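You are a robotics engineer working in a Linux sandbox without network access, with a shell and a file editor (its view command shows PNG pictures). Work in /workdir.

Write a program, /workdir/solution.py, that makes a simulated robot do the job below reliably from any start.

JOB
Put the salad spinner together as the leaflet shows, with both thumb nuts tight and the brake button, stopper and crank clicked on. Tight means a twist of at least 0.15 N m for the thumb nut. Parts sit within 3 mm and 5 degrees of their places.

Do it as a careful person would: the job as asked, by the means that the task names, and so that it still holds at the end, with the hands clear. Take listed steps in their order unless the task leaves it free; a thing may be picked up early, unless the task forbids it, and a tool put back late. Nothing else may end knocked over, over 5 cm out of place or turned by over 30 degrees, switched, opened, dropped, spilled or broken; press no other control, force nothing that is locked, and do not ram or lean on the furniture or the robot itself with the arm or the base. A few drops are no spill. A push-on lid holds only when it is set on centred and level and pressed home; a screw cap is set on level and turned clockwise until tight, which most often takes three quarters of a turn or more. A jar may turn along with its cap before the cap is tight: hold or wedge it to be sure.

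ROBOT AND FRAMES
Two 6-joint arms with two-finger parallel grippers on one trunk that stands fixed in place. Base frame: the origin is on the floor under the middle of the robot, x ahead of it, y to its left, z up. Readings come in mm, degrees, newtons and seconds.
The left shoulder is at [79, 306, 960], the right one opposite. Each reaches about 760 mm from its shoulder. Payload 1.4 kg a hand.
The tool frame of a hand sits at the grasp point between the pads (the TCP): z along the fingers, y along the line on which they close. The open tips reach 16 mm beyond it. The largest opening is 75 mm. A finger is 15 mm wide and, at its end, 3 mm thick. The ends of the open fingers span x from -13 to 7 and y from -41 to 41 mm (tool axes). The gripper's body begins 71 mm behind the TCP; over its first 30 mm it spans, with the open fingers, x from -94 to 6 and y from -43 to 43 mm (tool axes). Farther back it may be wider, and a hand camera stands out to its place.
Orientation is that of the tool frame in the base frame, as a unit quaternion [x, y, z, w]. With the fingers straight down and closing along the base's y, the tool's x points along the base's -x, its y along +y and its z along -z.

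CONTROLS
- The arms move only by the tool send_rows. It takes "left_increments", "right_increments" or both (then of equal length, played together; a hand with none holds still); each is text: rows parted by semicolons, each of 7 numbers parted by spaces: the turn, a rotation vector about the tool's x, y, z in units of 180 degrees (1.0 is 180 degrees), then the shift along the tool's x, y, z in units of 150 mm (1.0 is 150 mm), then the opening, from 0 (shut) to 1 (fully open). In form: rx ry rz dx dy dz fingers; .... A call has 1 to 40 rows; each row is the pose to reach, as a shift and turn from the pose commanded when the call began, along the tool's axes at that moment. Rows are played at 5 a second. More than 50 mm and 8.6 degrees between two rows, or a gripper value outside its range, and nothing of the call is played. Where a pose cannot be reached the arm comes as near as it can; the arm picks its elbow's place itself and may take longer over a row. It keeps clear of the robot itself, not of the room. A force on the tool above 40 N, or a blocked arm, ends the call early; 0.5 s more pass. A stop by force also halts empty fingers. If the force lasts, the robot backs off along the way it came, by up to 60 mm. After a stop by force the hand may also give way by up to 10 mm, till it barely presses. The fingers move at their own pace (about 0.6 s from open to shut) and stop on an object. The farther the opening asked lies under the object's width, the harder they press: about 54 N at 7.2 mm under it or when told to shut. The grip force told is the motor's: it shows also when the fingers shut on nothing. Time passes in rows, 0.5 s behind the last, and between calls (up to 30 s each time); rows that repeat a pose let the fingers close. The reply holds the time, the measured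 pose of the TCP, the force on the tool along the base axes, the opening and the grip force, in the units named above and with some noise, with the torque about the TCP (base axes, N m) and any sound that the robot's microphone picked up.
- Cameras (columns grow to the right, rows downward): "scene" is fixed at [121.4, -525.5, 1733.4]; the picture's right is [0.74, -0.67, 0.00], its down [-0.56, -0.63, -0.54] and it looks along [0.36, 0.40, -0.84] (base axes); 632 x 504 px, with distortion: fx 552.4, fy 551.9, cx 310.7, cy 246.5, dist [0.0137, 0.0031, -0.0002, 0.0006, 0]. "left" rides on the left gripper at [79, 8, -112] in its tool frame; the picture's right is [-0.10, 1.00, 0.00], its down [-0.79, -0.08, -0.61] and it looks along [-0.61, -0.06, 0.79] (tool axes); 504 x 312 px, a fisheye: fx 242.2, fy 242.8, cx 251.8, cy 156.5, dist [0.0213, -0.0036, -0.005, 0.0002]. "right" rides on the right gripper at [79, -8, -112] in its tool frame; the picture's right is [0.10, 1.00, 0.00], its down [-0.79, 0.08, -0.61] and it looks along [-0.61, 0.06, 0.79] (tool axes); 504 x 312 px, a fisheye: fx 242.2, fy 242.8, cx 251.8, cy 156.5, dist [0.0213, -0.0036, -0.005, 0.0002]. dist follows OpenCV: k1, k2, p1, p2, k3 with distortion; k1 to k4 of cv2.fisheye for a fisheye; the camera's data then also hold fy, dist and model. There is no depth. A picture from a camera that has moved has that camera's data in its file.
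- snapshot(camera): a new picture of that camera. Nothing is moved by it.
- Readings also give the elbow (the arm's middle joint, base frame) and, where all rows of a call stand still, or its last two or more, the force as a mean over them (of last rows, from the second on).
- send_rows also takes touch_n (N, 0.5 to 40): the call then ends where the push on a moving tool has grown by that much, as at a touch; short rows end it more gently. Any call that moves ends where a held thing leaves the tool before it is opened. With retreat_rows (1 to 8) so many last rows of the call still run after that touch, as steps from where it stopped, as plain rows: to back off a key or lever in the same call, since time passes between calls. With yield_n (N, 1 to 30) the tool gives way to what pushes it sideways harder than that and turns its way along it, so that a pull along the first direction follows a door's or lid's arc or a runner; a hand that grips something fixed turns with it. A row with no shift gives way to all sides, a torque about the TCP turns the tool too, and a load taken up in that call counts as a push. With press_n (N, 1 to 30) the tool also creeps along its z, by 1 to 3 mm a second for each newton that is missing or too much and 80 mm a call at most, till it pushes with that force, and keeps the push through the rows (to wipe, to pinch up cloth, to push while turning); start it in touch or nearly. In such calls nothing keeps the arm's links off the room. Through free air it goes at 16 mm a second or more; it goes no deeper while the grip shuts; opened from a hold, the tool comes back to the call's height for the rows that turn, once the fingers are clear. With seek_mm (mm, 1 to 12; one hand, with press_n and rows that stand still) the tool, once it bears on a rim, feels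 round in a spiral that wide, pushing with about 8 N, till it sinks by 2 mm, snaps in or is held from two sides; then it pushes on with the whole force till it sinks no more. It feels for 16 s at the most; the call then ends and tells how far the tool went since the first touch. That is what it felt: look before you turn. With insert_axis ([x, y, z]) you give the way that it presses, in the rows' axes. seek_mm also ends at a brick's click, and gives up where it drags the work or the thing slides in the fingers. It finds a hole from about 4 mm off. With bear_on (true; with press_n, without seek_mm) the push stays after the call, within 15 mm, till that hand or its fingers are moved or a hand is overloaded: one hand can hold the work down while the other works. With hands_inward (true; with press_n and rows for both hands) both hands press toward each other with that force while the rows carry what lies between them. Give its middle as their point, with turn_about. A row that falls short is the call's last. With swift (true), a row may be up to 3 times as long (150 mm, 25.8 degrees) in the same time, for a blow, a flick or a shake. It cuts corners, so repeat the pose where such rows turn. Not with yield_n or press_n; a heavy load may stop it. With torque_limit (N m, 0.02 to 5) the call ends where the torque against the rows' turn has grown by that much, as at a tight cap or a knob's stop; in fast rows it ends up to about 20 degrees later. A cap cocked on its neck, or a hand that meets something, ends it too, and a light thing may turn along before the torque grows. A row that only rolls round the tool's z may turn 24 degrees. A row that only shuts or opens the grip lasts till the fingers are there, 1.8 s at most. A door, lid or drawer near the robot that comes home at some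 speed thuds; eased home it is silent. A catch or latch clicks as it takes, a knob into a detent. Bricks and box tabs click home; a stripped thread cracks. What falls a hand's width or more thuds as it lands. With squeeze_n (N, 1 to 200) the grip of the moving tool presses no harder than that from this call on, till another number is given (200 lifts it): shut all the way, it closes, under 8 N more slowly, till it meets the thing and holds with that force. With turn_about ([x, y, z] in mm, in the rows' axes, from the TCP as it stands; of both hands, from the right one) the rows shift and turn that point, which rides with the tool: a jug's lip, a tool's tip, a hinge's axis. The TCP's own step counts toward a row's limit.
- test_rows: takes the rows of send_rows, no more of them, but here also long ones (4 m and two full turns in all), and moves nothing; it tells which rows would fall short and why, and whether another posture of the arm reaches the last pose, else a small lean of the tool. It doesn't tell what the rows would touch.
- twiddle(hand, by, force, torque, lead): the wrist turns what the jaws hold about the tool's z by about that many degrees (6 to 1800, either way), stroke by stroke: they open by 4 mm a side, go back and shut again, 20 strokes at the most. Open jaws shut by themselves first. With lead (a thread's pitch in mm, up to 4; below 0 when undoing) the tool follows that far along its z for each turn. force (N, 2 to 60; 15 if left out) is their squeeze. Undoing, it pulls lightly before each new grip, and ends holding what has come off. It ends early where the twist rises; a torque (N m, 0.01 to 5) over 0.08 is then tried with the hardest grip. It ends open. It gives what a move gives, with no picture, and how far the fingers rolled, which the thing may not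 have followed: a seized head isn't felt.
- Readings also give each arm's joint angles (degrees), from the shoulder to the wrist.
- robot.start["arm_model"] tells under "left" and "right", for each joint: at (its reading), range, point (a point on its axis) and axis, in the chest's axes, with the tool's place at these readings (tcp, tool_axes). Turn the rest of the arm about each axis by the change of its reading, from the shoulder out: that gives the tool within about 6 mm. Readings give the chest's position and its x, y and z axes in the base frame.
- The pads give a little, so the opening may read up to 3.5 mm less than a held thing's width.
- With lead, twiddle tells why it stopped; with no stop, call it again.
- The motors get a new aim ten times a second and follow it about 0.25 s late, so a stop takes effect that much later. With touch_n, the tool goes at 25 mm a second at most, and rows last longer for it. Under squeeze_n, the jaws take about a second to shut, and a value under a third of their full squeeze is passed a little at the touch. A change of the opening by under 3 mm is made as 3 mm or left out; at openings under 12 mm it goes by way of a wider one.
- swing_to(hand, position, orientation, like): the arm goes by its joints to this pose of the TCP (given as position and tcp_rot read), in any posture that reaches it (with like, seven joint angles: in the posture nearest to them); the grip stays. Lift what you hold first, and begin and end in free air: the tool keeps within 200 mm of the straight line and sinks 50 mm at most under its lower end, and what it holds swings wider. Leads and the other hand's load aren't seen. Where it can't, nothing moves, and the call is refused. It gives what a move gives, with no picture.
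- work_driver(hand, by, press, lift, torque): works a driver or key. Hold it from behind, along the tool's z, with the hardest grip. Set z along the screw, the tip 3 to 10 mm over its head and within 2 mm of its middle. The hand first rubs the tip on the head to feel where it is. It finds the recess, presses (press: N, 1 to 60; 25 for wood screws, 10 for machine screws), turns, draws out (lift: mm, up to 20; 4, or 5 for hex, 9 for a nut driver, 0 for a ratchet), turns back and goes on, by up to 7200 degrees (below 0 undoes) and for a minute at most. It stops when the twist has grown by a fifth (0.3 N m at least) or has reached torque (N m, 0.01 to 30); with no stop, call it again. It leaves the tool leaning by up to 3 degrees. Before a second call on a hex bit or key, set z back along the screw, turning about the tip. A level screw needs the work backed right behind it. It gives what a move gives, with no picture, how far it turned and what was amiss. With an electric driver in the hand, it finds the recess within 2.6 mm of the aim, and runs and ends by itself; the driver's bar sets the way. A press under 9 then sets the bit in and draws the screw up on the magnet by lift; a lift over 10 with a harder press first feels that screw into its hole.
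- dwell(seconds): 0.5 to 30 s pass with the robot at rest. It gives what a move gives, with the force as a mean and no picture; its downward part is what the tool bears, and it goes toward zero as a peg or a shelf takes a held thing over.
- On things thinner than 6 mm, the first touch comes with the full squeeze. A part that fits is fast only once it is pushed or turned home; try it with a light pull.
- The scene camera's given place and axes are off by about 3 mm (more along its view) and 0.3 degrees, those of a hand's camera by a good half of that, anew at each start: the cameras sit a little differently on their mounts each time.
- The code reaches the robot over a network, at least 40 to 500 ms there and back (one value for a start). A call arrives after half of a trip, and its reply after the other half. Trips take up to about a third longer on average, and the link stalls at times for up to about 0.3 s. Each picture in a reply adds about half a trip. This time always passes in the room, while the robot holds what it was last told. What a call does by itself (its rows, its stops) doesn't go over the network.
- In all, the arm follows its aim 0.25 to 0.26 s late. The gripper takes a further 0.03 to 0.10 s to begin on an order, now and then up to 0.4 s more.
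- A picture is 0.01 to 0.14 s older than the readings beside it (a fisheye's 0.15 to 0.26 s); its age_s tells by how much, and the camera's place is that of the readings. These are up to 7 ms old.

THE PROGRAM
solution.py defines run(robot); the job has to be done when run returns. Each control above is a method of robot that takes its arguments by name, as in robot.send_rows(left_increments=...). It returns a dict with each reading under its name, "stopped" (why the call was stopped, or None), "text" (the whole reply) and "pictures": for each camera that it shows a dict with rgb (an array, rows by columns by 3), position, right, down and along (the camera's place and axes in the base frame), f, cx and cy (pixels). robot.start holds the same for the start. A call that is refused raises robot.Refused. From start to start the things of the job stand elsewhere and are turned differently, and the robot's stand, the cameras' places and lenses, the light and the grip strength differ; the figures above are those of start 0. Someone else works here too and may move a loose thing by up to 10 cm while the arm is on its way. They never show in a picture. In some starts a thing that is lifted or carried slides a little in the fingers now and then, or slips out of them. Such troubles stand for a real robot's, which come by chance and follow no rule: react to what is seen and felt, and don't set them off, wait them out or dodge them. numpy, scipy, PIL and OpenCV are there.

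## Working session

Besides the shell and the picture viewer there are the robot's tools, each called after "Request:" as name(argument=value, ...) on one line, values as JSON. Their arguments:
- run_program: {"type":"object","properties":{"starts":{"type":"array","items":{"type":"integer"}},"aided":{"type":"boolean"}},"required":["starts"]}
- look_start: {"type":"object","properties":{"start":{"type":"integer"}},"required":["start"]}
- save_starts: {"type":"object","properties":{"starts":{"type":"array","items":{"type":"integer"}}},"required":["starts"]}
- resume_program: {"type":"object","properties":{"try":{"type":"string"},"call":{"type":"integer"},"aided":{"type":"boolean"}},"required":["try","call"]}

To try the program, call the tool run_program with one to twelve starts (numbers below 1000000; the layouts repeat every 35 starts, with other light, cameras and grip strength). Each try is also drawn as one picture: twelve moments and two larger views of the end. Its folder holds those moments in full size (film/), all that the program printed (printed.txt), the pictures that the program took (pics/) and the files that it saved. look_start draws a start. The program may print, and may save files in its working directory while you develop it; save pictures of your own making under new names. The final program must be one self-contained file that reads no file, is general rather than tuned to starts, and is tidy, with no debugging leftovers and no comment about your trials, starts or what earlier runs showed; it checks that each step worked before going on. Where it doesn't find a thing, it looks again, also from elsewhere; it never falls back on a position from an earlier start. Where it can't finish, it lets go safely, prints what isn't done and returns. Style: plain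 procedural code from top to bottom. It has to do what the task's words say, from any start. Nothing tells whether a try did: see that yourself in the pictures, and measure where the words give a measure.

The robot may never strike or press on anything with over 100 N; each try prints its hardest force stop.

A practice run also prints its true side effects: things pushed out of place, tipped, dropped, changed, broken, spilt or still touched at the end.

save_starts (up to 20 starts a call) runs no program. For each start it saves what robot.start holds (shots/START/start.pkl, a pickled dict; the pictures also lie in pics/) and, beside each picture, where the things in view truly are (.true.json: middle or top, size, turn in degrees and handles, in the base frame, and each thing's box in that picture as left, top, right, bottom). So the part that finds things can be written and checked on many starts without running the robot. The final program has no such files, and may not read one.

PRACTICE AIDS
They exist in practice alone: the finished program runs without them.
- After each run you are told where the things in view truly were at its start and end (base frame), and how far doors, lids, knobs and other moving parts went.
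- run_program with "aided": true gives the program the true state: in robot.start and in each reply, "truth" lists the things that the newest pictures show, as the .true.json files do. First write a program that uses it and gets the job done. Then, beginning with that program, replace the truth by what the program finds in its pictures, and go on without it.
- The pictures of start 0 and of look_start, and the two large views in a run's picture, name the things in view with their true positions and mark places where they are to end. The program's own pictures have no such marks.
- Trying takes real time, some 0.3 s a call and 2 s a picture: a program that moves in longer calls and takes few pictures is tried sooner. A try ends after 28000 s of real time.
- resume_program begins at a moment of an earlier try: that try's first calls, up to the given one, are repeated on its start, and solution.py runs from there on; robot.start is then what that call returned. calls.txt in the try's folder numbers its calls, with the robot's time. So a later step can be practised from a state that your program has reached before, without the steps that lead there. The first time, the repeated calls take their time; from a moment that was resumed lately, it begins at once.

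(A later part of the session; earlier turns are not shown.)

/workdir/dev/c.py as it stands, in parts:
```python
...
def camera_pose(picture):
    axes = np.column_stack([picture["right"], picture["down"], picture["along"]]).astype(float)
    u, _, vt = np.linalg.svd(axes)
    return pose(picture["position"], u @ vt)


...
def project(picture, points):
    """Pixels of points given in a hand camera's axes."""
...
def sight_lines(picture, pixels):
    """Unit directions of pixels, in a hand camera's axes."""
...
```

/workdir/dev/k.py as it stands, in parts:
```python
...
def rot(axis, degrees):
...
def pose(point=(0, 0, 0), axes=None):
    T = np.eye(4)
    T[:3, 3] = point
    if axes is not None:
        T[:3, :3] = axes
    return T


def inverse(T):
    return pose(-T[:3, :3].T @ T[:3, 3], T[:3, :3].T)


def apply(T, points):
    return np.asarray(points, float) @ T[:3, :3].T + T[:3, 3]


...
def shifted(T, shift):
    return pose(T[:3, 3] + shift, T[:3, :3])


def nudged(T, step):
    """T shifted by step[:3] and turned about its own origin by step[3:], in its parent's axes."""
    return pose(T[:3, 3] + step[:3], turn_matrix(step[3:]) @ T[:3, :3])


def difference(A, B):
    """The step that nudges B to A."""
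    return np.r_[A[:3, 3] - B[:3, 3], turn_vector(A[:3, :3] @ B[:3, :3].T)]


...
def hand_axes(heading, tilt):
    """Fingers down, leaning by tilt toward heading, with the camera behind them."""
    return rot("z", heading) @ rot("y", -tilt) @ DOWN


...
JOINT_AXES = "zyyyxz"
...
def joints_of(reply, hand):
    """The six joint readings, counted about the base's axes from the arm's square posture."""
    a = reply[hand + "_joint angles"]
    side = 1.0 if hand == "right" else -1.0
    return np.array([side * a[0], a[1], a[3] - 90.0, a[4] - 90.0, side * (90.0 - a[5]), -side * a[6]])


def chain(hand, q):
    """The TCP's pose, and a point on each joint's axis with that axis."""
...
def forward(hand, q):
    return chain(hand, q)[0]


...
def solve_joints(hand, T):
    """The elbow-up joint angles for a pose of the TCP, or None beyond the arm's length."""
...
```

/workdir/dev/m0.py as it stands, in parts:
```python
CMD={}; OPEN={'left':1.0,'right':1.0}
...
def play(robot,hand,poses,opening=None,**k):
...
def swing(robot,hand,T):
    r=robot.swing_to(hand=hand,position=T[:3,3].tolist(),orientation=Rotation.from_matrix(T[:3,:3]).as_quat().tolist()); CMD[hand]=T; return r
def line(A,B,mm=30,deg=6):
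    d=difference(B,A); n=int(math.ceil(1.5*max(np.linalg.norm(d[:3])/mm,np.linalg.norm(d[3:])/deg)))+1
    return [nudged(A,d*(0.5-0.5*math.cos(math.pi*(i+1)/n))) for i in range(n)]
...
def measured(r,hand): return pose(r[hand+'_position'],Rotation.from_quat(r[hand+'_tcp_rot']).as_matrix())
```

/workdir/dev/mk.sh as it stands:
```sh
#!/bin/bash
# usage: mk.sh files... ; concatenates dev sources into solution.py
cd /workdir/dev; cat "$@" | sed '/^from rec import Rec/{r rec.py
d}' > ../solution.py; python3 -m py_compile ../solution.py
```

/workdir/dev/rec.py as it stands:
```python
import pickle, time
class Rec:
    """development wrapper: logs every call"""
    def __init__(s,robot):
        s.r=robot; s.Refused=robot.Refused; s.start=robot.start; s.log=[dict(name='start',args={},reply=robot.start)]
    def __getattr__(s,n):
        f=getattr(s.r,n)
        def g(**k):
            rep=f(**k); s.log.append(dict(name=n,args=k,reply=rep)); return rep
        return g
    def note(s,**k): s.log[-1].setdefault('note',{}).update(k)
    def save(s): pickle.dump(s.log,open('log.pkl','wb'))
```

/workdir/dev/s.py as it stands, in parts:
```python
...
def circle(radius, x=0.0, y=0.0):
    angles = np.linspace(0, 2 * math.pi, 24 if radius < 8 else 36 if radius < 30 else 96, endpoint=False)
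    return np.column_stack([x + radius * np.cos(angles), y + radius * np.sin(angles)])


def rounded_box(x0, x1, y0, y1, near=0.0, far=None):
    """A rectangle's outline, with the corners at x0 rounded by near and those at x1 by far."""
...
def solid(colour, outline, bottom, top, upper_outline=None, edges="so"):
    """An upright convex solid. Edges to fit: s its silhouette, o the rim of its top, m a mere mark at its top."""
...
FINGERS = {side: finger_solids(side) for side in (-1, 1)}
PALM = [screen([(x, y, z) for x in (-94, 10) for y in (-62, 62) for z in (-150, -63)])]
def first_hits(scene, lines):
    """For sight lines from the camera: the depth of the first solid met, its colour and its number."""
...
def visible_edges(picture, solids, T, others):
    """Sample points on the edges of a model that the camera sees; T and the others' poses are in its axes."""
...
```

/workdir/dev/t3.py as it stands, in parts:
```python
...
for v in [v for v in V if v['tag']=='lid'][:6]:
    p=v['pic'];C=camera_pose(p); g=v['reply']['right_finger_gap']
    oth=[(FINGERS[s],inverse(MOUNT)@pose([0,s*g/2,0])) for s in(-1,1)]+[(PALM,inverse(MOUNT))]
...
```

View /tmp/a.png

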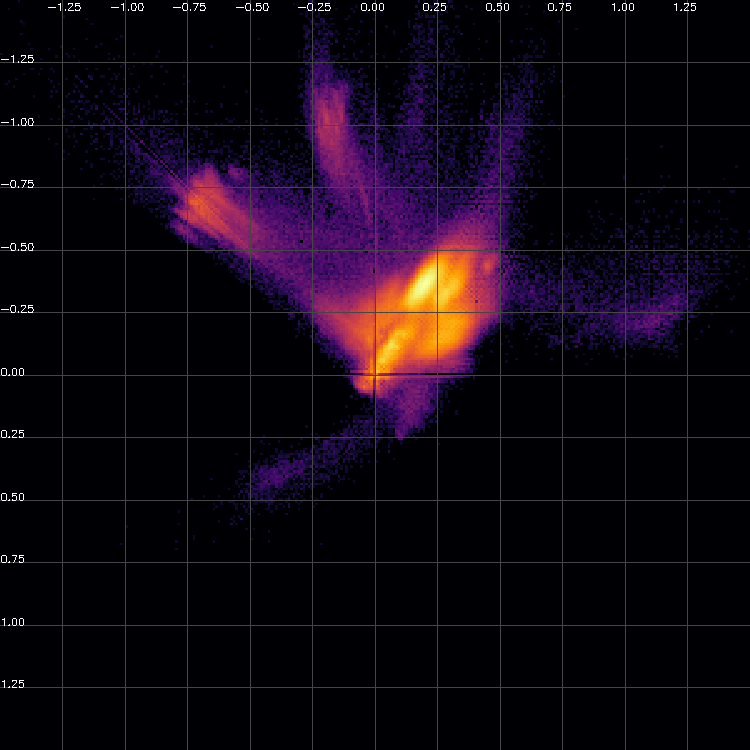

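```bash
cd /workdir; cat > dev/f.py <<'E'


# ---------------------------------------------------------------- colours and edges

# Each colour is a stretch in the plane of log(red / green) and log(blue / green), from glossy to deep.
COLOURS = {
    "green": ((-0.36, -0.34), (-1.3, -1.2)), "lime": ((-0.16, -0.6), (-0.3, -1.7)),
    "yellow": ((0.1, -0.72), (0.2, -1.9)), "orange": ((0.42, -0.76), (0.65, -1.6)),
    "red": ((0.62, -0.1), (1.7, -0.35)), "blue": ((-0.2, 0.25), (-1.0, 0.8)),
    "brown": ((0.2, -0.17), (0.38, -0.42)), "white": ((0.0, 0.0), (0.01, -0.04)),
    "black": ((0.0, 0.02), (0.01, -0.03)), "steel": ((0.0, 0.0), (0.01, -0.04)),
}


def balanced(rgb):
    """The picture with the gripper's grey made neutral and the bright areas brought to one level."""
    image = rgb.astype(np.float32)
    grey = image[272:304, 190:320].mean((0, 1)) + 20.0
    image *= grey.mean() / grey
    return image * (180.0 / max(60.0, float(np.percentile(image[:240, 30:474].max(2), 85))))


def likeness(colour, rgb):
    """From 0 to 1: how much balanced pixels look like the colour."""
    logs = np.log(np.maximum(rgb, 0) + 8.0)
    start, end = np.array(COLOURS[colour])
    offset, way = np.stack([logs[..., 0] - logs[..., 1], logs[..., 2] - logs[..., 1]], -1) - start, end - start
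    offset -= np.clip(offset @ way / (way @ way), 0, 1)[..., None] * way
    match = np.exp(-np.sum(offset ** 2, -1) / (2 * 0.11 ** 2))
    if colour == "white":
        match *= np.clip((rgb.max(-1) - 55.0) / 35.0, 0, 1)
    if colour == "black":
        match *= np.clip((115.0 - rgb.max(-1)) / 35.0, 0, 1)
    return match


def sample(image, pixels):
    pixels = pixels.astype(np.float32)
    return cv2.remap(image, pixels[..., 0], pixels[..., 1], cv2.INTER_CUBIC, borderMode=cv2.BORDER_REPLICATE)


def find_edges(image, edges, reach):
    """How far along its normal the picture's edge lies from each model edge point, and a weight for it."""
    steps = np.arange(-reach - 3.0, reach + 3.25, 0.5)
    profile = sample(image, edges["pixel"][:, None] + steps[:, None] * edges["normal"][:, None])
    slope = np.linalg.norm(profile[:, 7:-5] - profile[:, 5:-7], axis=2)
    before, after = (np.linalg.norm(profile[:, a:len(steps) - 12 + a] - profile[:, a - 2:len(steps) - 14 + a], axis=2) for a in (6, 8))
    steps = steps[6:-6]
    trust = np.ones_like(slope)
    for colour in set(edges["colour"][~edges["crease"]]):
        rows = (edges["colour"] == colour) & ~edges["crease"]
        match = likeness(colour, profile[rows])
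        trust[rows] = np.clip(np.maximum(match[:, 1:-11], match[:, 3:-9]) - np.minimum(match[:, 11:-1], match[:, 9:-3]), 0, 1)
    trust[edges["crease"]] = np.abs(steps) <= (2.0 if reach <= 3 else -1.0)
    score = np.minimum(slope, 30.0) * trust * (slope >= before) * (slope > after) * (1 - 0.4 * np.abs(steps) / reach)
    rows, best = np.arange(len(score)), score.argmax(1)
    peak, low, high = slope[rows, best], before[rows, best], after[rows, best]
    offset = steps[best] + 0.25 * (high - low) / np.maximum(2 * peak - low - high, 1e-6)
    weight = np.clip((peak - 4.0) / 10.0, 0, 1) * np.clip(2 * trust[rows, best] - 0.4, 0, 1) * (score[rows, best] > 0)
    return np.where(weight > 0, offset, 0.0), weight


def fit(view, models, place, spread, start=None, reaches=(10, 6, 3, 2, 2), others=()):
    """Fits models to the picture's edges.

    place(x) gives their poses in the camera's axes, and spread how far each x may lie from zero.
    Returns x, its covariance, and for each model the share and the count of its outline that was found.
    """
    picture, spread = view["picture"], np.asarray(spread, float)
    x = np.zeros(len(spread)) if start is None else np.array(start, float)
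    for reach in reaches:
        poses, matches = place(x), []
        for k, solids in enumerate(models):
            rest = [pair for i, pair in enumerate(zip(models, poses)) if i != k] + list(others) + view["hand"]
            edges = visible_edges(picture, solids, poses[k], rest)
            offset, weight = find_edges(view["image"], edges, reach) if len(edges["pixel"]) else (np.zeros(0),) * 2
            matches.append((edges, edges["pixel"] + offset[:, None] * edges["normal"], weight))
        weights = np.concatenate([weight for _, _, weight in matches])

        def misfit(x):
            return np.concatenate([np.sum((project(picture, apply(T, edges["point"])) - target) * edges["normal"], 1)
                                   for T, (edges, target, _) in zip(place(x), matches)])

        error = misfit(x)
        slopes = np.column_stack([(misfit(x + 0.01 * unit) - error) / 0.01 for unit in np.eye(len(x))])
        step = np.zeros(len(x))
        for scale in (0.6, 0.35, 0.25, 0.25):
            trust = weights / (1 + ((error + slopes @ step) / (scale * reach)) ** 2) ** 2 / (0.3 * reach) ** 2
            information = slopes.T @ (slopes * trust[:, None]) + np.diag(spread ** -2)
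            step = -np.linalg.solve(information, slopes.T @ (trust * error) + x / spread ** 2)
        x = x + step
    agree = np.split((np.abs(misfit(x)) < 1.0) & (weights > 0.2), np.cumsum([len(m[2]) for m in matches])[:-1])
    outlines = [found[~edges["crease"]] for found, (edges, _, _) in zip(agree, matches)]
    view["matches"] = matches
    return x, np.linalg.inv(information), [(found.sum() / max(len(found), 1), int(found.sum())) for found in outlines]
E
cat > dev/lib.py <<'E'
import os
D=os.path.dirname(os.path.abspath(__file__))
exec(''.join(open(D+'/'+f).read() for f in ('k.py','c.py','s.py','f.py')))
import pickle,time,json
np.set_printoptions(precision=2,suppress=True,linewidth=200)
def _m(s):
    A=np.array([[s*0.0975,-0.7868,-0.6094,79.0],[0.9952,s*0.077,s*0.06,-s*7.9],[0,-0.6123,0.7906,-112.3],[0,0,0,1]])
    u,_,vt=np.linalg.svd(A[:3,:3]); A[:3,:3]=u@vt; return A
MOUNT={'right':_m(1),'left':_m(-1)}
def mkview(v):
    h=v['hand'];g=v['reply'][h+'_finger_gap'];I=inverse(MOUNT[h])
    return dict(picture=v['pic'],image=balanced(v['pic']['rgb']),hand=[(FINGERS[s],I@pose([0,s*g/2,0])) for s in(-1,1)]+[(PALM,I)],camera=camera_pose(v['pic']),side=h,q=joints_of(v['reply'],h))
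def draw(view,sc=3,box=None,size=None):
    im=np.clip(view['image'],0,255).astype(np.uint8)
    P=np.vstack([m[0]['pixel'] for m in view['matches']])
    if box is None:
        c=(P.min(0)+P.max(0))/2; r=(P.max(0)-P.min(0)).max()/2+8; box=(c[0]-r,c[1]-r,c[0]+r,c[1]+r)
    if size: sc=size/(box[2]-box[0])
    A=np.array([[sc,0,-sc*box[0]],[0,sc,-sc*box[1]]])
    im=cv2.warpAffine(im,A,(int(round(sc*(box[2]-box[0]))),int(round(sc*(box[3]-box[1])))),flags=cv2.INTER_CUBIC)
    for e,t,w in view['matches']:
        for p,q,ww,cr in zip(e['pixel'],t,w,e['crease']):
            a=((p-box[:2])*sc*16).astype(int);b=((q-box[:2])*sc*16).astype(int)
            if ww>.2: cv2.line(im,tuple(a),tuple(b),(0,255,255),1,cv2.LINE_AA,4)
            cv2.circle(im,tuple(a),10,((255,255,0) if cr else (255,0,255)) if ww>.2 else (255,0,0),-1,cv2.LINE_AA,4)
    return im
def sheet(ims,cols,out='/tmp/a.png'):
    h=max(i.shape[0] for i in ims);w=max(i.shape[1] for i in ims)
    W=np.zeros((h*((len(ims)+cols-1)//cols),w*cols,3),np.uint8)
    for k,i in enumerate(ims): W[h*(k//cols):h*(k//cols)+i.shape[0],w*(k%cols):w*(k%cols)+i.shape[1]]=i
    cv2.imwrite(out,W[:,:,::-1])
def rectify(view,T,x0,x1,y0,y1,z,res):
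    X,Y=np.meshgrid(np.arange(x0,x1,res),np.arange(y1,y0,-res)); P=apply(T,np.stack([X,Y,X*0+z],-1))
    uv=project(view['picture'],P); im=sample(view['image'],uv)
    d=P.reshape(-1,3)/np.linalg.norm(P.reshape(-1,3),axis=1)[:,None]
    ok=(first_hits(view['hand'],d)[2]<0).reshape(X.shape)&(uv>1).all(-1)&(uv<(502,310)).all(-1)
    return im,ok
def grid(im,x0,x1,y0,y1,res,st):
    im=np.clip(im,0,255).astype(np.uint8).copy()
    for x in np.arange(math.ceil(x0/st)*st,x1,st):
        u=int(round((x-x0)/res)); cv2.putText(im,'%d'%x,(u-8,10),0,.33,(255,255,255))
        for y in np.arange(math.ceil(y0/st)*st,y1,st):
            v=int(round((y1-y)/res)); cv2.circle(im,(u,v),1,(255,0,255),-1); cv2.putText(im,'%d'%y,(0,v+3),0,.33,(255,255,255))
    return im
E
cat > dev/t4.py <<'E'
from lib import *
V=pickle.load(open('dev/v17.pkl','rb'))
lid=[solid('green',circle(87.5),-3,0,edges='s'),solid('white',rounded_box(-9,9,-101,-85),-3,1,edges='s'),solid('green',circle(11,-55,0),0,18,edges=''),solid('dark',circle(5),-1,0,edges='m')]
TL=pose([464+6.5,-277,754],rot('z',-88))
out=[];ims=[]
for v in [v for v in V if v['tag']=='lid']:
    w=mkview(v); T0=inverse(w['camera'])@TL; t=time.time()
    x,cov,q=fit(w,[lid],lambda x:[T0@nudged(np.eye(4),x)],[15,15,15,5,5,5],reaches=(14,10,6,3,2,2))
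    w['T']=T0@nudged(np.eye(4),x); out.append(w)
    print(x,np.sqrt(np.diag(cov)),q,'%.2f'%(time.time()-t))
pickle.dump(out,open('dev/lidviews.pkl','wb'))
for z in (0,):
    A=[rectify(w,w['T'],-100,100,-110,95,z,.25) for w in out]
    im=np.nanmedian(np.array([np.where(o[...,None],i,np.nan) for i,o in A]),0)
    ims.append(grid(np.nan_to_num(im),-100,100,-110,95,.25,10))
ims.append(draw(out[2],size=800))
sheet(ims,2)
E
python3 dev/t4.py 2>&1 | tail -32
```

```text
[-1.89 -3.89 -3.4  -3.15  0.11  3.08] [0.35 0.24 0.38 0.2  0.17 0.42] [(np.float64(0.941747572815534), 97)] 0.02
[-3.37 -5.24  0.64 -1.27  0.99  3.26] [0.14 0.16 0.41 0.38 0.36 0.29] [(np.float64(0.96), 96)] 0.02
[-2.16 -6.95  1.89 -1.22  1.19  3.37] [0.17 0.16 0.29 0.34 0.35 0.22] [(np.float64(0.9047619047619048), 76)] 0.02
[-3.59 -3.58 -3.56 -2.97  0.17  2.53] [0.32 0.3  0.45 0.22 0.2  0.29] [(np.float64(0.9904761904761905), 104)] 0.02
[-1.02  1.29 -1.05 -0.55  0.59  2.2 ] [0.2  0.16 0.27 0.27 0.27 0.25] [(np.float64(1.0), 79)] 0.01
[-3.37  0.56  0.71  0.39 -0.32  1.89] [0.28 0.18 0.3  0.17 0.18 0.35] [(np.float64(0.9519230769230769), 99)] 0.02
[-1.97 -3.29  0.27 -1.73  0.78  2.37] [0.15 0.19 0.39 0.43 0.4  0.29] [(np.float64(0.9690721649484536), 94)] 0.02
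[ 1.66 -0.73  0.74 -1.17  0.35  2.09] [0.16 0.16 0.21 0.26 0.26 0.21] [(np.float64(0.9857142857142858), 69)] 0.01
[-2.84 -5.36 -0.82 -2.39  0.6   3.37] [0.14 0.12 0.2  0.18 0.17 0.3 ] [(np.float64(0.9431818181818182), 83)] 0.02
[-6.29 -2.07  0.72 -0.13 -0.06  2.75] [0.3  0.18 0.43 0.24 0.24 0.33] [(np.float64(0.9705882352941176), 99)] 0.02
[-3.84  1.79 -1.24 -1.07  0.29  2.62] [0.16 0.16 0.22 0.26 0.23 0.22] [(np.float64(0.9166666666666666), 66)] 0.01
[ 2.06 -1.74  0.78 -1.11  0.26  2.12] [0.14 0.17 0.22 0.27 0.27 0.21] [(np.float64(0.92), 69)] 0.01
[-2.49 -2.38 -2.82 -1.6  -0.81  3.15] [0.17 0.29 0.34 0.17 0.18 0.22] [(np.float64(0.990990990990991), 110)] 0.02
[-2.62 -6.2   0.21 -1.12  0.87  3.28] [0.19 0.15 0.21 0.25 0.25 0.22] [(np.float64(0.8904109589041096), 65)] 0.01
[-5.67 -3.47  2.75  0.23  0.38  2.07] [0.49 0.16 0.49 0.22 0.24 0.41] [(np.float64(0.9897959183673469), 97)] 0.01
[-0.15 -0.68 -0.83 -0.78  0.05  2.43] [0.11 0.14 0.2  0.17 0.19 0.16] [(np.float64(0.9270833333333334), 89)] 0.02
[ 0.24 -2.13 -3.02 -1.4  -0.64  2.05] [0.12 0.21 0.23 0.15 0.17 0.15] [(np.float64(0.8080808080808081), 80)] 0.02
[-4.31 -0.11 -1.   -0.37  0.77  2.2 ] [0.13 0.13 0.24 0.21 0.2  0.24] [(np.float64(1.0), 94)] 0.02
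[-2.66 -4.21 -0.96 -1.74  0.37  3.5 ] [0.12 0.13 0.22 0.21 0.19 0.21] [(np.float64(0.9354838709677419), 87)] 0.01
[ 0.34 -0.41 -1.46 -0.89 -0.26  2.43] [0.12 0.16 0.22 0.18 0.17 0.18] [(np.float64(0.9215686274509803), 94)] 0.01
[-0.79 -5.59 -4.09 -3.35 -0.36  2.72] [0.31 0.25 0.36 0.17 0.17 0.32] [(np.float64(0.9732142857142857), 109)] 0.01
[ 1.9  -4.33 -0.24 -1.81 -0.22 -1.53] [0.18 0.19 0.17 0.2  0.2  1.96] [(np.float64(1.0), 63)] 0.01
[-1.87 -1.05 -0.5  -0.86  0.35  2.43] [0.14 0.15 0.25 0.21 0.2  0.23] [(np.float64(0.9318181818181818), 82)] 0.01
[-3.01 -2.8   0.51 -0.74  0.57  2.36] [0.18 0.15 0.45 0.36 0.34 0.32] [(np.float64(1.0), 97)] 0.01
[-1.22 -3.88 -2.12 -1.88 -0.74  3.44] [0.11 0.13 0.16 0.17 0.15 0.18] [(np.float64(0.9012345679012346), 73)] 0.01
[-1.92 -5.98  0.46 -1.25  0.71  3.41] [0.16 0.15 0.25 0.28 0.28 0.24] [(np.float64(0.925), 74)] 0.01
[-2.36 -0.08  1.05  0.09 -0.07  2.26] [0.22 0.16 0.3  0.19 0.22 0.38] [(np.float64(0.9578947368421052), 91)] 0.01
[ 1.79 -4.36 -1.63 -3.45  0.4   2.27] [0.41 0.18 0.33 0.16 0.16 0.49] [(np.float64(0.9313725490196079), 95)] 0.01
[-4.81 -4.72  0.14 -1.25  1.15  3.36] [0.11 0.13 0.31 0.29 0.27 0.27] [(np.float64(0.9583333333333334), 92)] 0.01
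[-2.65 -6.32 -1.54 -2.07  0.09  3.36] [0.15 0.13 0.18 0.19 0.18 0.2 ] [(np.float64(0.9230769230769231), 72)] 0.01
[-2.93 -5.21  0.08 -1.46  0.85  3.15] [0.15 0.14 0.21 0.26 0.23 0.24] [(np.float64(0.9210526315789473), 70)] 0.01
[-4.77 -4.34  3.57  0.26  0.17  1.35] [0.63 0.18 0.54 0.22 0.22 0.59] [(np.float64(1.0), 84)] 0.01
```

View /tmp/a.png

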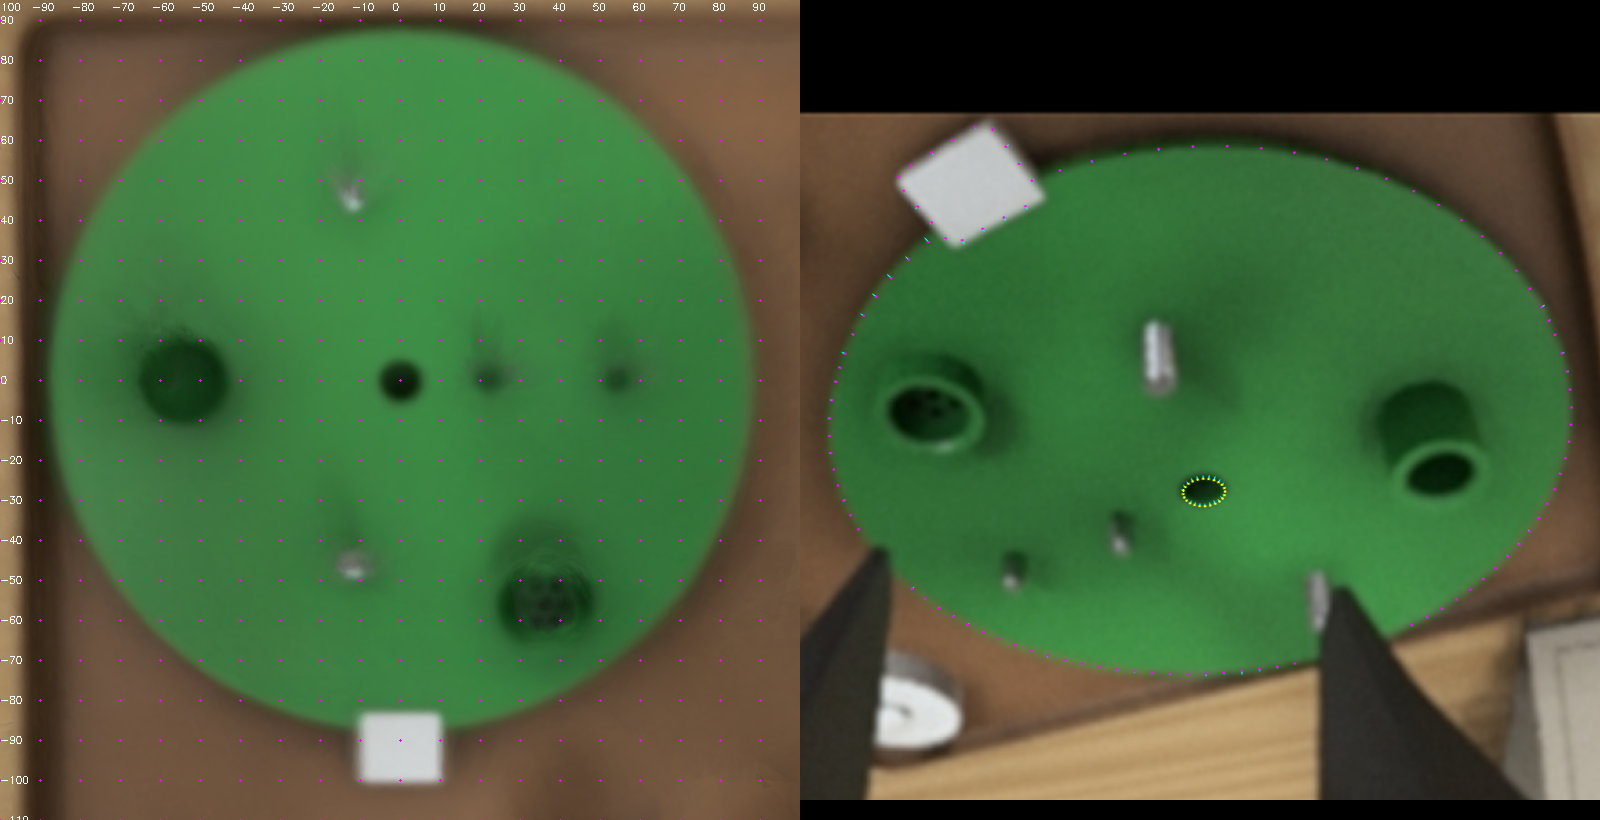

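```bash
cd /workdir; cat > dev/t5.py <<'E'
from lib import *
V=pickle.load(open('dev/v17.pkl','rb'))
TR={t['name']:np.array(t['centre']) for t in V[0]['reply']['truth']} if 0 else {'button':(338,-332,754),'stopper':(340,-389,754),'nut':(453,-423,758),'crank':(526,-421,761),'spring':(278,-183,753),'yellow':(320,380,755),'blue':(320,310,755),'white':(320,225,766),'shaft':(446,345,825)}
def look(w,P,r,n=190):
    C=w['camera']; p=apply(inverse(C),P); d=np.linalg.norm(p); z=p/d; up=C[2,:3]; x=np.cross(z,up); x/=np.linalg.norm(x); y=np.cross(z,x)
    a=np.linspace(-r,r,n); G=p+a[None,:,None]*x+a[:,None,None]*y
    return np.clip(255*(np.clip(sample(w['image'],project(w['picture'],G)),0,255)/255)**.75,0,255).astype(np.uint8)
W=[mkview(v) for v in V if v['tag']!='finger']
ims=[]
for n,P in TR.items():
    c=[]
    for w in W:
        p=apply(inverse(w['camera']),P); uv=project(w['picture'],p); d=np.linalg.norm(p)
        o=project(w['picture'],p+np.array([[0,0,0],[18,0,0],[-18,0,0],[0,18,0],[0,-18,0]]))
        if (o>5).all() and (o<(495,300)).all() and p[2]/d>.55 and (first_hits(w['hand'],sight_lines(w['picture'],o))[2]<0).all():
            el=math.degrees(math.asin((w['camera'][2,3]-P[2])/d)); c.append((d,el,w))
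    c.sort(key=lambda t:t[0]); pick=c[:3]+sorted(c[3:],key=lambda t:t[1]+t[0]*.15)[:5]
    for d,el,w in pick:
        i=look(w,P,{'crank':38,'white':34,'shaft':30}.get(n,24)); cv2.putText(i,'%d %d'%(d,el),(2,10),0,.35,(255,255,0)); ims.append(i)
    ims+=[ims[-1]*0]*(8-len(pick))
sheet(ims,8)
E
python3 dev/t5.py
```

```text
(no output)
```

View /tmp/a.png

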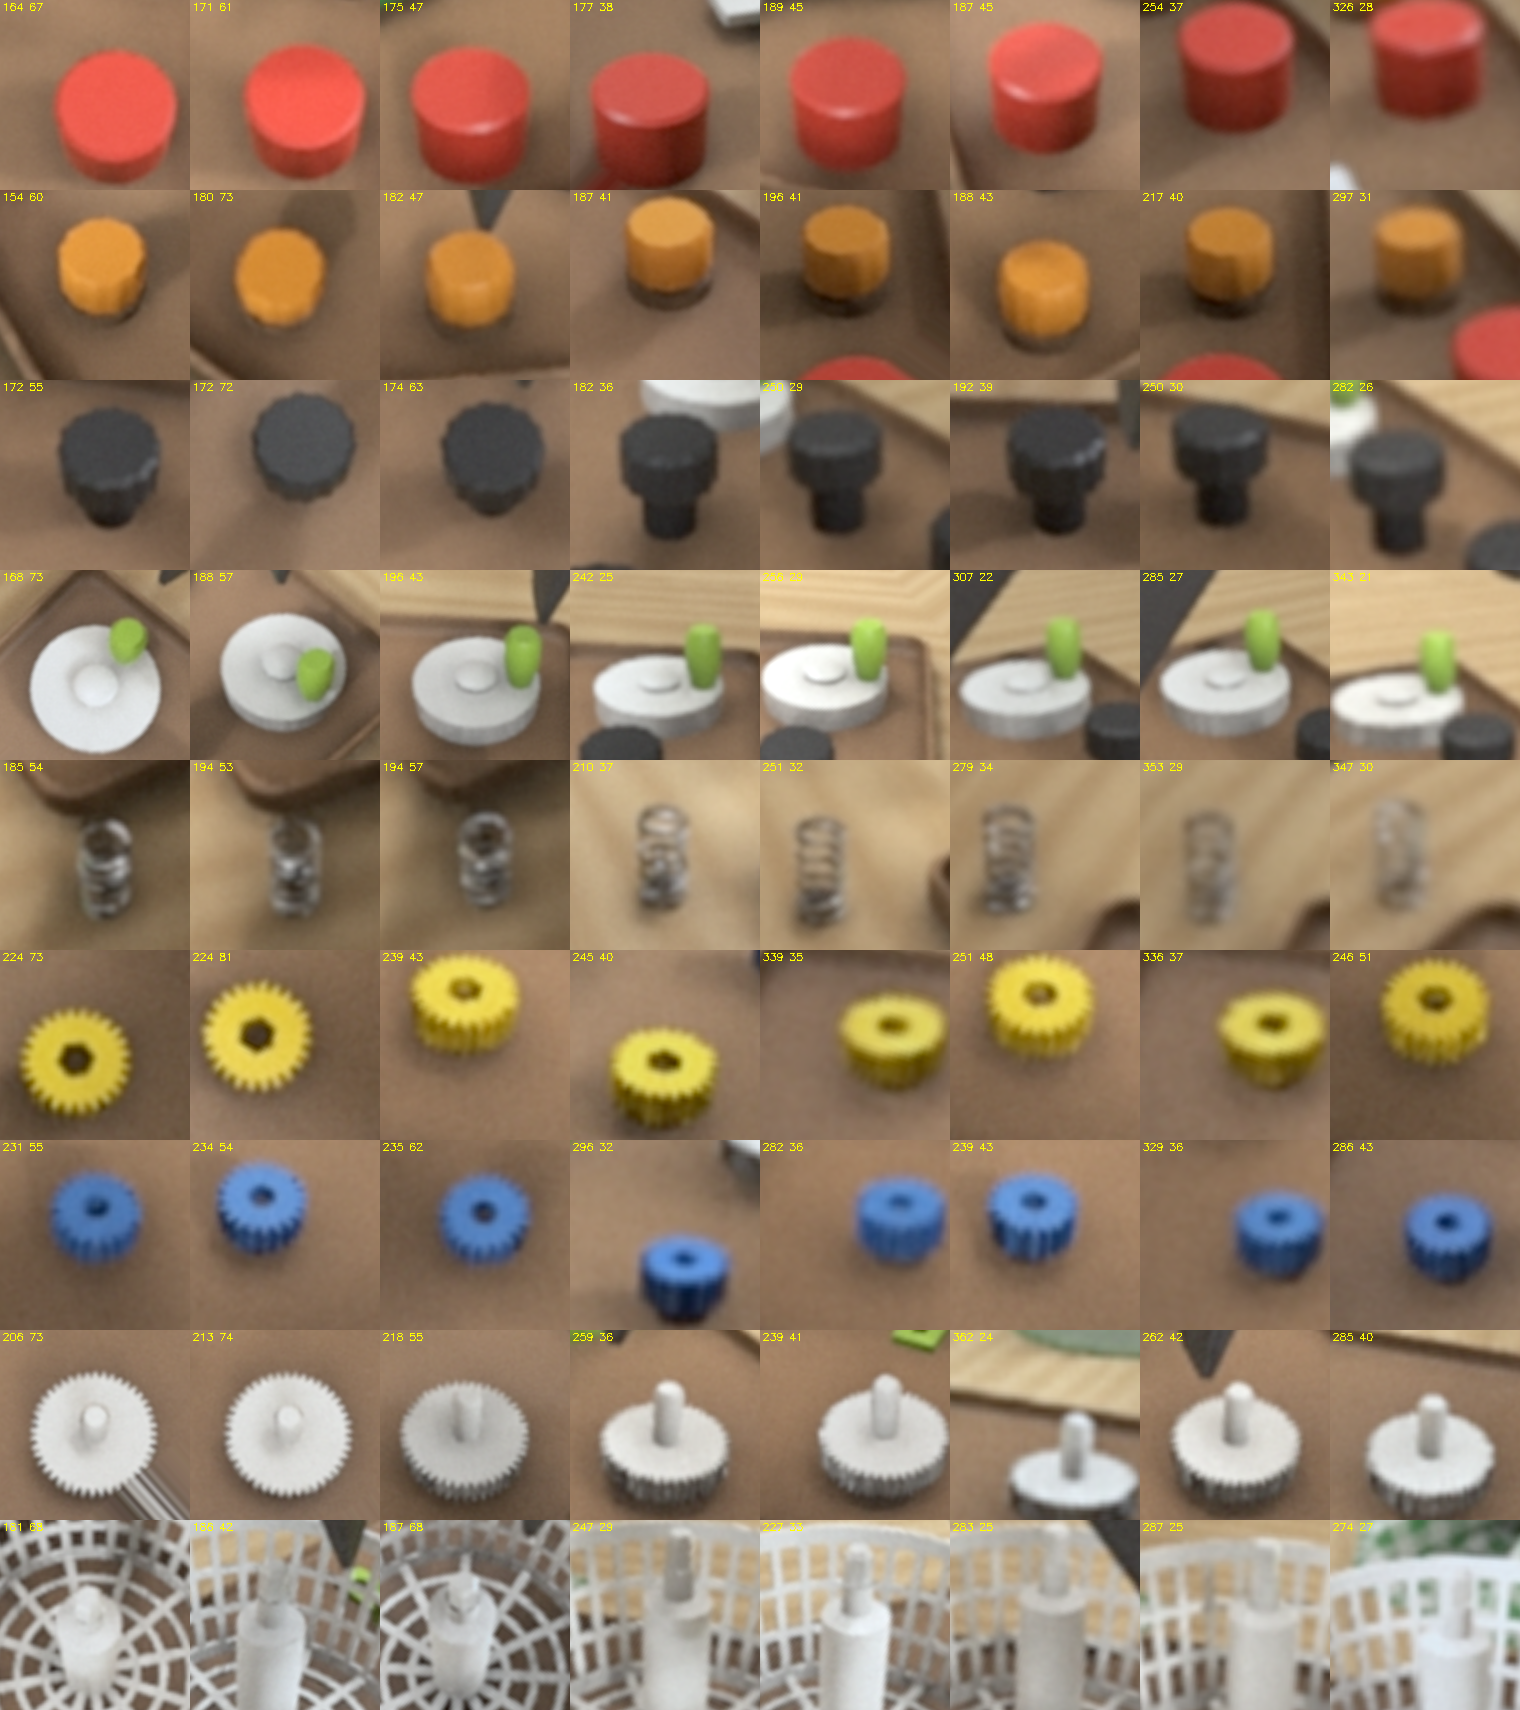

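```bash
cd /workdir; cat >> dev/lib.py <<'E'

def bundle(views,build,P,free,rounds=4,spread=(15,15,15,5,5,5),verbose=True,others=lambda w:(),reaches=(3,2,2),fixpose=False):
    """views carry 'T' (model pose in the camera); refines P[free] and the poses"""
    for it in range(rounds):
        M=build(P); Ms=[build({**P,k:P[k]+.003}) for k in free]; H=np.eye(len(free))*.3; g=np.zeros(len(free)); E=[]
        for w in views:
            T0=w['T']
            x,cov,q=fit(w,[M],lambda x:[T0@nudged(np.eye(4),x)],np.array(spread)*(1e-4 if fixpose else 1),reaches=reaches,others=others(w)); T=w['T']=T0@nudged(np.eye(4),x); w['q_']=q[0]; w['cov']=cov
            e,t,wt=w['matches'][0]
            if len(wt)<8: continue
            def res(M,T):
                pts=np.array([M[a]['points'][min(b,len(M[a]['points'])-1)] for a,b in e['source']])
                return np.sum((project(w['picture'],apply(T,pts))-t)*e['normal'],1)
            r=res(M,T); A=np.column_stack([(res(m,T)-r)/.003 for m in Ms]); A[np.abs(A)>20]=0
            B=np.column_stack([(res(M,T@nudged(np.eye(4),.01*u))-r)/.01 for u in np.eye(6)])
            W=wt/(1+(r/.6)**2)**2/.25
            BB=B.T@(B*W[:,None])+np.diag((np.array(spread,float)*(1e-4 if fixpose else 1))**-2); AB=A.T@(B*W[:,None]); K=AB@np.linalg.inv(BB)
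            H+=A.T@(A*W[:,None])-K@AB.T; g+=A.T@(W*r)-K@(B.T@(W*r)); E+=list(np.abs(r[wt>.5]))
        d=-np.linalg.solve(H,g)
        for k,v in zip(free,d): P[k]+=v
    if verbose: print('median',round(np.median(E),3),'share',np.mean([w['q_'][0] for w in views]).round(2),{k:'%.2f+-%.2f'%(P[k],s) for k,s in zip(free,np.sqrt(np.diag(np.linalg.inv(H))))})
    return P
E
python3 - <<'E'
s=open('/workdir/dev/f.py').read()
s=s.replace('''        trust[rows] = np.clip(np.maximum(match[:, 1:-11], match[:, 3:-9]) - np.minimum(match[:, 11:-1], match[:, 9:-3]), 0, 1)
''','''        level = profile[rows].max(2)
        darker = np.clip(3.5 - 5 * level[:, 9:-3] / (level[:, 3:-9] + 1), 0, 1) * (colour == "green")
        outside = np.minimum(match[:, 11:-1], match[:, 9:-3]) * (1 - darker)
        trust[rows] = np.clip(np.maximum(match[:, 1:-11], match[:, 3:-9]) - outside, 0, 1)
''')
open('/workdir/dev/f.py','w').write(s)
E
cat > dev/t6.py <<'E'
from lib import *
W=pickle.load(open('dev/lidviews.pkl','rb'))
def build(P):
    return [solid('green',circle(P['R']),-P['th'],0,edges='s'),solid('white',rounded_box(-P['tw'],P['tw'],P['t0'],P['t1']),P['tb'],P['tz'],edges='s'),
     solid('green',circle(P['wr'],P['wx'],P['wy']),0,P['wh'],edges='o'),solid('dark',circle(P['wi'],P['wx'],P['wy']),P['wh']-1,P['wh'],edges='m'),
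     solid('green',circle(P['pr'],P['px'],P['py']),0,P['ph'],edges='o'),solid('dark',circle(P['pi'],P['px'],P['py']),P['ph']-1,P['ph'],edges='m'),
     solid('dark',circle(P['hr']),-1,0,edges='m')]
P=dict(R=87.5,th=.3,tw=10,t0=-100.5,t1=-83,tb=-3,tz=1,wr=11,wx=-54,wy=0,wh=17,wi=7.5,pr=12,px=36,py=-56,ph=8,pi=9,hr=5.3)
bundle(W,build,P,[k for k in P if k not in('R','th')],8)
pickle.dump(W,open('dev/lidviews.pkl','wb'))
ims=[]
for (x,y) in[(-12,47),(-12,-47),(22,0),(54,0)]:
  for z in (2,6,9,12,15,18,21):
    A=[rectify(w,w['T'],x-8,x+8,y-8,y+8,z,.125) for w in W]
    im=np.nanmedian(np.array([np.where(o[...,None],i,np.nan) for i,o in A]),0)
    im=grid(np.nan_to_num(im)*1.5,-8,8,-8,8,.125,4); cv2.putText(im,str(z),(100,120),0,.4,(255,255,0)); ims.append(im)
sheet(ims,7,'/tmp/b.png')
sheet([cv2.imread('/tmp/b.png')[:,:,::-1],draw(W[2],size=700)[100:612]],2)
E
python3 dev/t6.py 2>&1 | tail
```

```text
median 0.182 share 0.98 {'tw': '9.72+-0.05', 't0': '-99.83+-0.05', 't1': '-83.15+-0.06', 'tb': '-3.30+-0.20', 'tz': '1.25+-0.11', 'wr': '10.80+-0.03', 'wx': '-53.93+-0.04', 'wy': '0.04+-0.05', 'wh': '16.97+-0.06', 'wi': '6.96+-0.02', 'pr': '11.39+-0.03', 'px': '35.92+-0.03', 'py': '-56.05+-0.04', 'ph': '7.30+-0.06', 'pi': '8.32+-0.02', 'hr': '4.97+-0.02'}
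```

View /tmp/a.png

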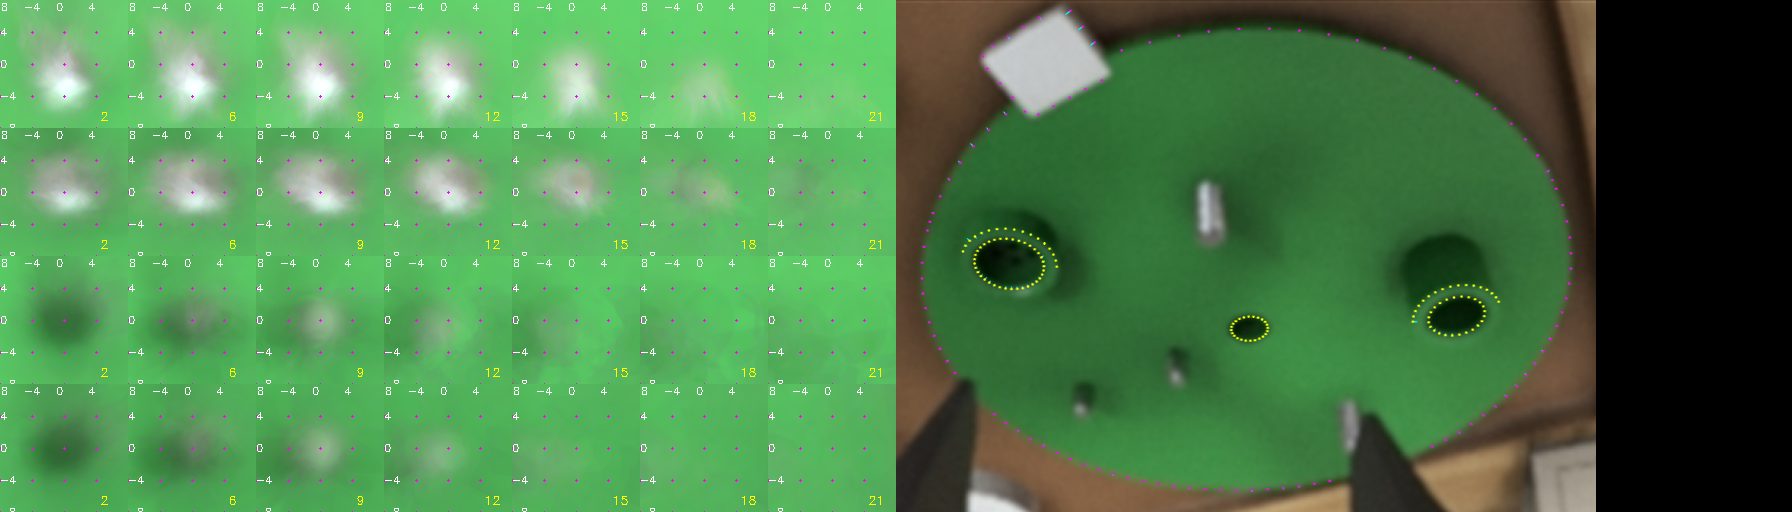

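```bash
cd /workdir; cat > dev/t7.py <<'E'
from lib import *
from scipy.optimize import least_squares
W=pickle.load(open('dev/lidviews.pkl','rb'))
V=[v for v in pickle.load(open('dev/v17.pkl','rb')) if v['tag']=='lid']
h='right'
MASS=[(1,[0,0,130],1.5),(2,[120,0,50],1.0),(3,[20,0,-50],.45),(4,[0,0,-20],.4),(5,[0,0,-80],.6)]
def gravity(q):
    T,pts,sp=chain(h,q); axes=np.eye(3); fr=[]
    for n,a in zip(JOINT_AXES,q): axes=axes@rot(n,a); fr.append(axes)
    tau=np.zeros(6)
    for j,c,m in MASS:
        p=pts[j]+fr[j]@c
        for i in range(j+1): tau[i]+=sp[i]@np.cross(p-pts[i],[0,0,-9.81*m])/1000
    return tau
Q=np.array([solve_joints(h,w['camera']@inverse(MOUNT[h])) for w in W]); G=np.array([gravity(q) for q in Q])
QC=np.array([solve_joints(h,v['cmd']) for v in V])
print(G.mean(0),G.std(0))
def res(x,raw=False):
    TL=pose([470.5+x[0],-277+x[1],755+x[2]],rot('z',-88+x[3])); out=[]
    for w,q,g,qc in zip(W,Q,G,QC):
        C=forward(h,q+x[4:10]+x[16:22]*g+x[22:28]*np.tanh(g/.05)+x[28:34]*(qc-q))@nudged(np.eye(4),x[10:16])@MOUNT[h]
        D=inverse(w['T'])@inverse(C)@TL; d=difference(D,np.eye(4))
        out.append(d if raw else np.linalg.solve(np.linalg.cholesky(w['cov']+np.diag([.1,.1,.1,.02,.02,.02])**2),d))
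    return np.array(out) if raw else np.r_[np.concatenate(out),x/S]
for name,a,b,c in (('offs',1e-4,1e-4,1e-4),('+flex',1,1e-4,1e-4),('+backlash',1,1,1e-4),('+dir',1,1,1)):
    S=np.r_[.5,.5,.3,.3,[3]*6,[1.5]*3,[.2]*3,[a]*6,[b]*6,[c]*6]
    r=least_squares(res,np.zeros(34),x_scale=S,loss='soft_l1'); x=r.x
    print(name,r.cost,'rms',res(x,True).std(0)); print(' lid',x[:4],'offs',x[4:10],'mount',x[10:16],'\n flex',x[16:22],'back',x[22:28],'dir',x[28:])
print(res(x,True)[:14])
E
python3 dev/t7.py
```

```text
[ 0.    9.    4.75  0.2  -0.   -0.  ] [0.   1.17 0.13 0.21 0.12 0.  ]
offs 374.26807735327475 rms [0.76 0.46 0.37 0.15 0.17 0.54]
 lid [ 2.23  0.14 -4.66 -0.75] offs [ 0.1  -0.35  1.1  -1.98 -0.81 -3.7 ] mount [-0.46  0.69  1.4  -0.04  0.05  0.  ] 
 flex [-0.  0.  0.  0. -0. -0.] back [-0. -0.  0.  0. -0. -0.] dir [-0. -0.  0. -0.  0.  0.]
+flex 333.1287180933135 rms [0.76 0.38 0.3  0.19 0.2  0.53]
 lid [ 1.29  0.14 -0.3  -0.73] offs [ 0.08 -1.55  0.97 -1.66 -0.77 -3.66] mount [-0.75  0.68 -0.29 -0.01  0.14  0.  ] 
 flex [-0.    0.08  0.04  0.26 -0.37 -0.  ] back [-0. -0.  0.  0. -0.  0.] dir [-0. -0.  0.  0.  0. -0.]
+backlash 313.9846365512645 rms [0.76 0.28 0.29 0.17 0.19 0.53]
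 lid [ 0.77  0.13 -0.09 -0.6 ] offs [ 0.08 -1.53  0.98 -1.62 -0.77 -3.53] mount [-0.63  0.69  0.11 -0.06  0.08  0.  ] 
 flex [-0.    0.08  0.02  0.13  0.21 -0.  ] back [ 0.   -0.15  0.1   0.09 -0.06  0.  ] dir [-0. -0.  0. -0.  0.  0.]
+dir 187.39130898286368 rms [0.38 0.24 0.19 0.14 0.16 0.52]
 lid [ 2.01  0.14 -0.01 -0.59] offs [ 0.03 -1.27  0.57 -1.45 -0.78 -3.52] mount [-0.55  0.69 -0.28 -0.06 -0.02  0.  ] 
 flex [ 0.    0.09  0.01  0.17 -0.42  0.  ] back [ 0.   -0.13  0.06  0.11  0.06  0.  ] dir [-0.53 -0.04 -0.04 -0.06 -0.21 -0.1 ]
[[ 0.13  0.25 -0.24 -0.1  -0.05  0.1 ]
 [-0.32 -0.02 -0.28 -0.03 -0.08  0.15]
 [-0.33 -0.13 -0.11  0.15  0.01  0.15]
 [-0.04  0.13  0.1  -0.03 -0.06 -0.17]
 [ 0.11  0.25  0.12 -0.04 -0.18  0.08]
 [ 0.14 -0.18 -0.11  0.09  0.09 -0.15]
 [-0.2  -0.13  0.02  0.03  0.09 -0.01]
 [-0.12  0.14 -0.23 -0.02  0.21  0.02]
 [-0.37  0.17  0.07 -0.03 -0.28  0.02]
 [ 0.02  0.21 -0.12  0.03 -0.07 -0.18]
 [ 0.14  0.41  0.25  0.12 -0.01 -0.13]
 [ 0.4   0.   -0.07 -0.03 -0.12 -0.09]
 [-0.2  -0.14  0.04  0.07 -0.12  0.06]
 [-0.47 -0.24 -0.01 -0.11  0.17  0.11]]
```

```bash
cd /workdir
cat > dev/x3.py <<'E'
from rec import Rec
def run(robot):
    np.set_printoptions(precision=2,suppress=True,linewidth=200)
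    robot=Rec(robot); h='right'
    T=pose([380,-150,880],hand_axes(30,10)); swing(robot,h,T); q0=solve_joints(h,T)
    def mq(r): return solve_joints(h,measured(r,h))-q0
    play(robot,h,[forward(h,q0-2)]*2+[forward(h,q0-2+.25*i) for i in range(9)])
    c=0
    for d in [.1]*8+[-.5]*3+[-.1]*14+[.4]*3+[.2]*8:
        c+=d; r=play(robot,h,[forward(h,q0+c)]*2); print('%.1f'%c,mq(r),r[h+'_force'])
    for amp,n,rep in((3,10,1),(3,16,1),(2,8,2),(2,12,2),(2,12,3)):
      for s in (1,-1):
        play(robot,h,[forward(h,q0+s*3)]*3)
        P=[]
        for i in range(n): P+=[forward(h,q0+np.array([.4,1,1,.7,.7,.6])*amp*(1-i/n)*(-1)**i)]*rep
        r=play(robot,h,P+[T]*2); print('dither',amp,n,rep,s,mq(r),r['time'])
    T=pose([380,-150,790],hand_axes(30,0)); play(robot,h,line(CMD[h],T),0.0)
    def show(tag,r): print(tag,r['stopped'],r['time'],r[h+'_position'],r[h+'_force'],r[h+'_ft_torque'],solve_joints(h,measured(r,h)),[l for l in r['text'].split('\n') if not l.startswith(('left','right_','chest','time'))])
    for i in range(22):
        r=play(robot,h,[shifted(CMD[h],[0,0,-4])]*2); print(CMD[h][2,3],solve_joints(h,measured(r,h))-solve_joints(h,CMD[h]),r[h+'_position'],r[h+'_force'],r[h+'_ft_torque'])
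    play(robot,h,line(CMD[h],T))
    r=play(robot,h,[shifted(T,[0,0,-5*i]) for i in range(1,16)],touch_n=3); show('touch',r)
    r=robot.send_rows(right_increments='0 0 0 0 0 0 0; 0 0 0 0 0 0 0'); show('still',r)
    r=robot.send_rows(right_increments='0 0 0 0 0 -0.2 0; 0 0 0 0 0 -0.2 0'); show('up30',r)
    r=robot.send_rows(right_increments='; '.join(['0 0 0 0 0 0 0']*20),press_n=10); show('press',r)
    r=robot.send_rows(right_increments='0 0 0 0 0 0 0; 0 0 0 0 0 0 0'); show('still',r)
    r=robot.send_rows(right_increments='; '.join(['0 0 0 0 0 0 0']*20),press_n=25); show('press',r)
    r=robot.send_rows(right_increments='0 0 0 0 0 -0.2 0; 0 0 0 0 0 -0.2 0'); show('up30',r)
    r=robot.send_rows(right_increments='; '.join(['0 0 0 0 0 0 0']*20),press_n=10,seek_mm=4); show('seek',r)
    r=robot.send_rows(right_increments='0 0 0 0 0 -0.2 0; 0 0 0 0 0 -0.2 0'); show('up30',r)
    print(robot.test_rows(right_increments='0 0 0 0 0 0 0')['text'])
    robot.save()
E
dev/mk.sh k.py m0.py x3.py
```

```text
(no output)
```

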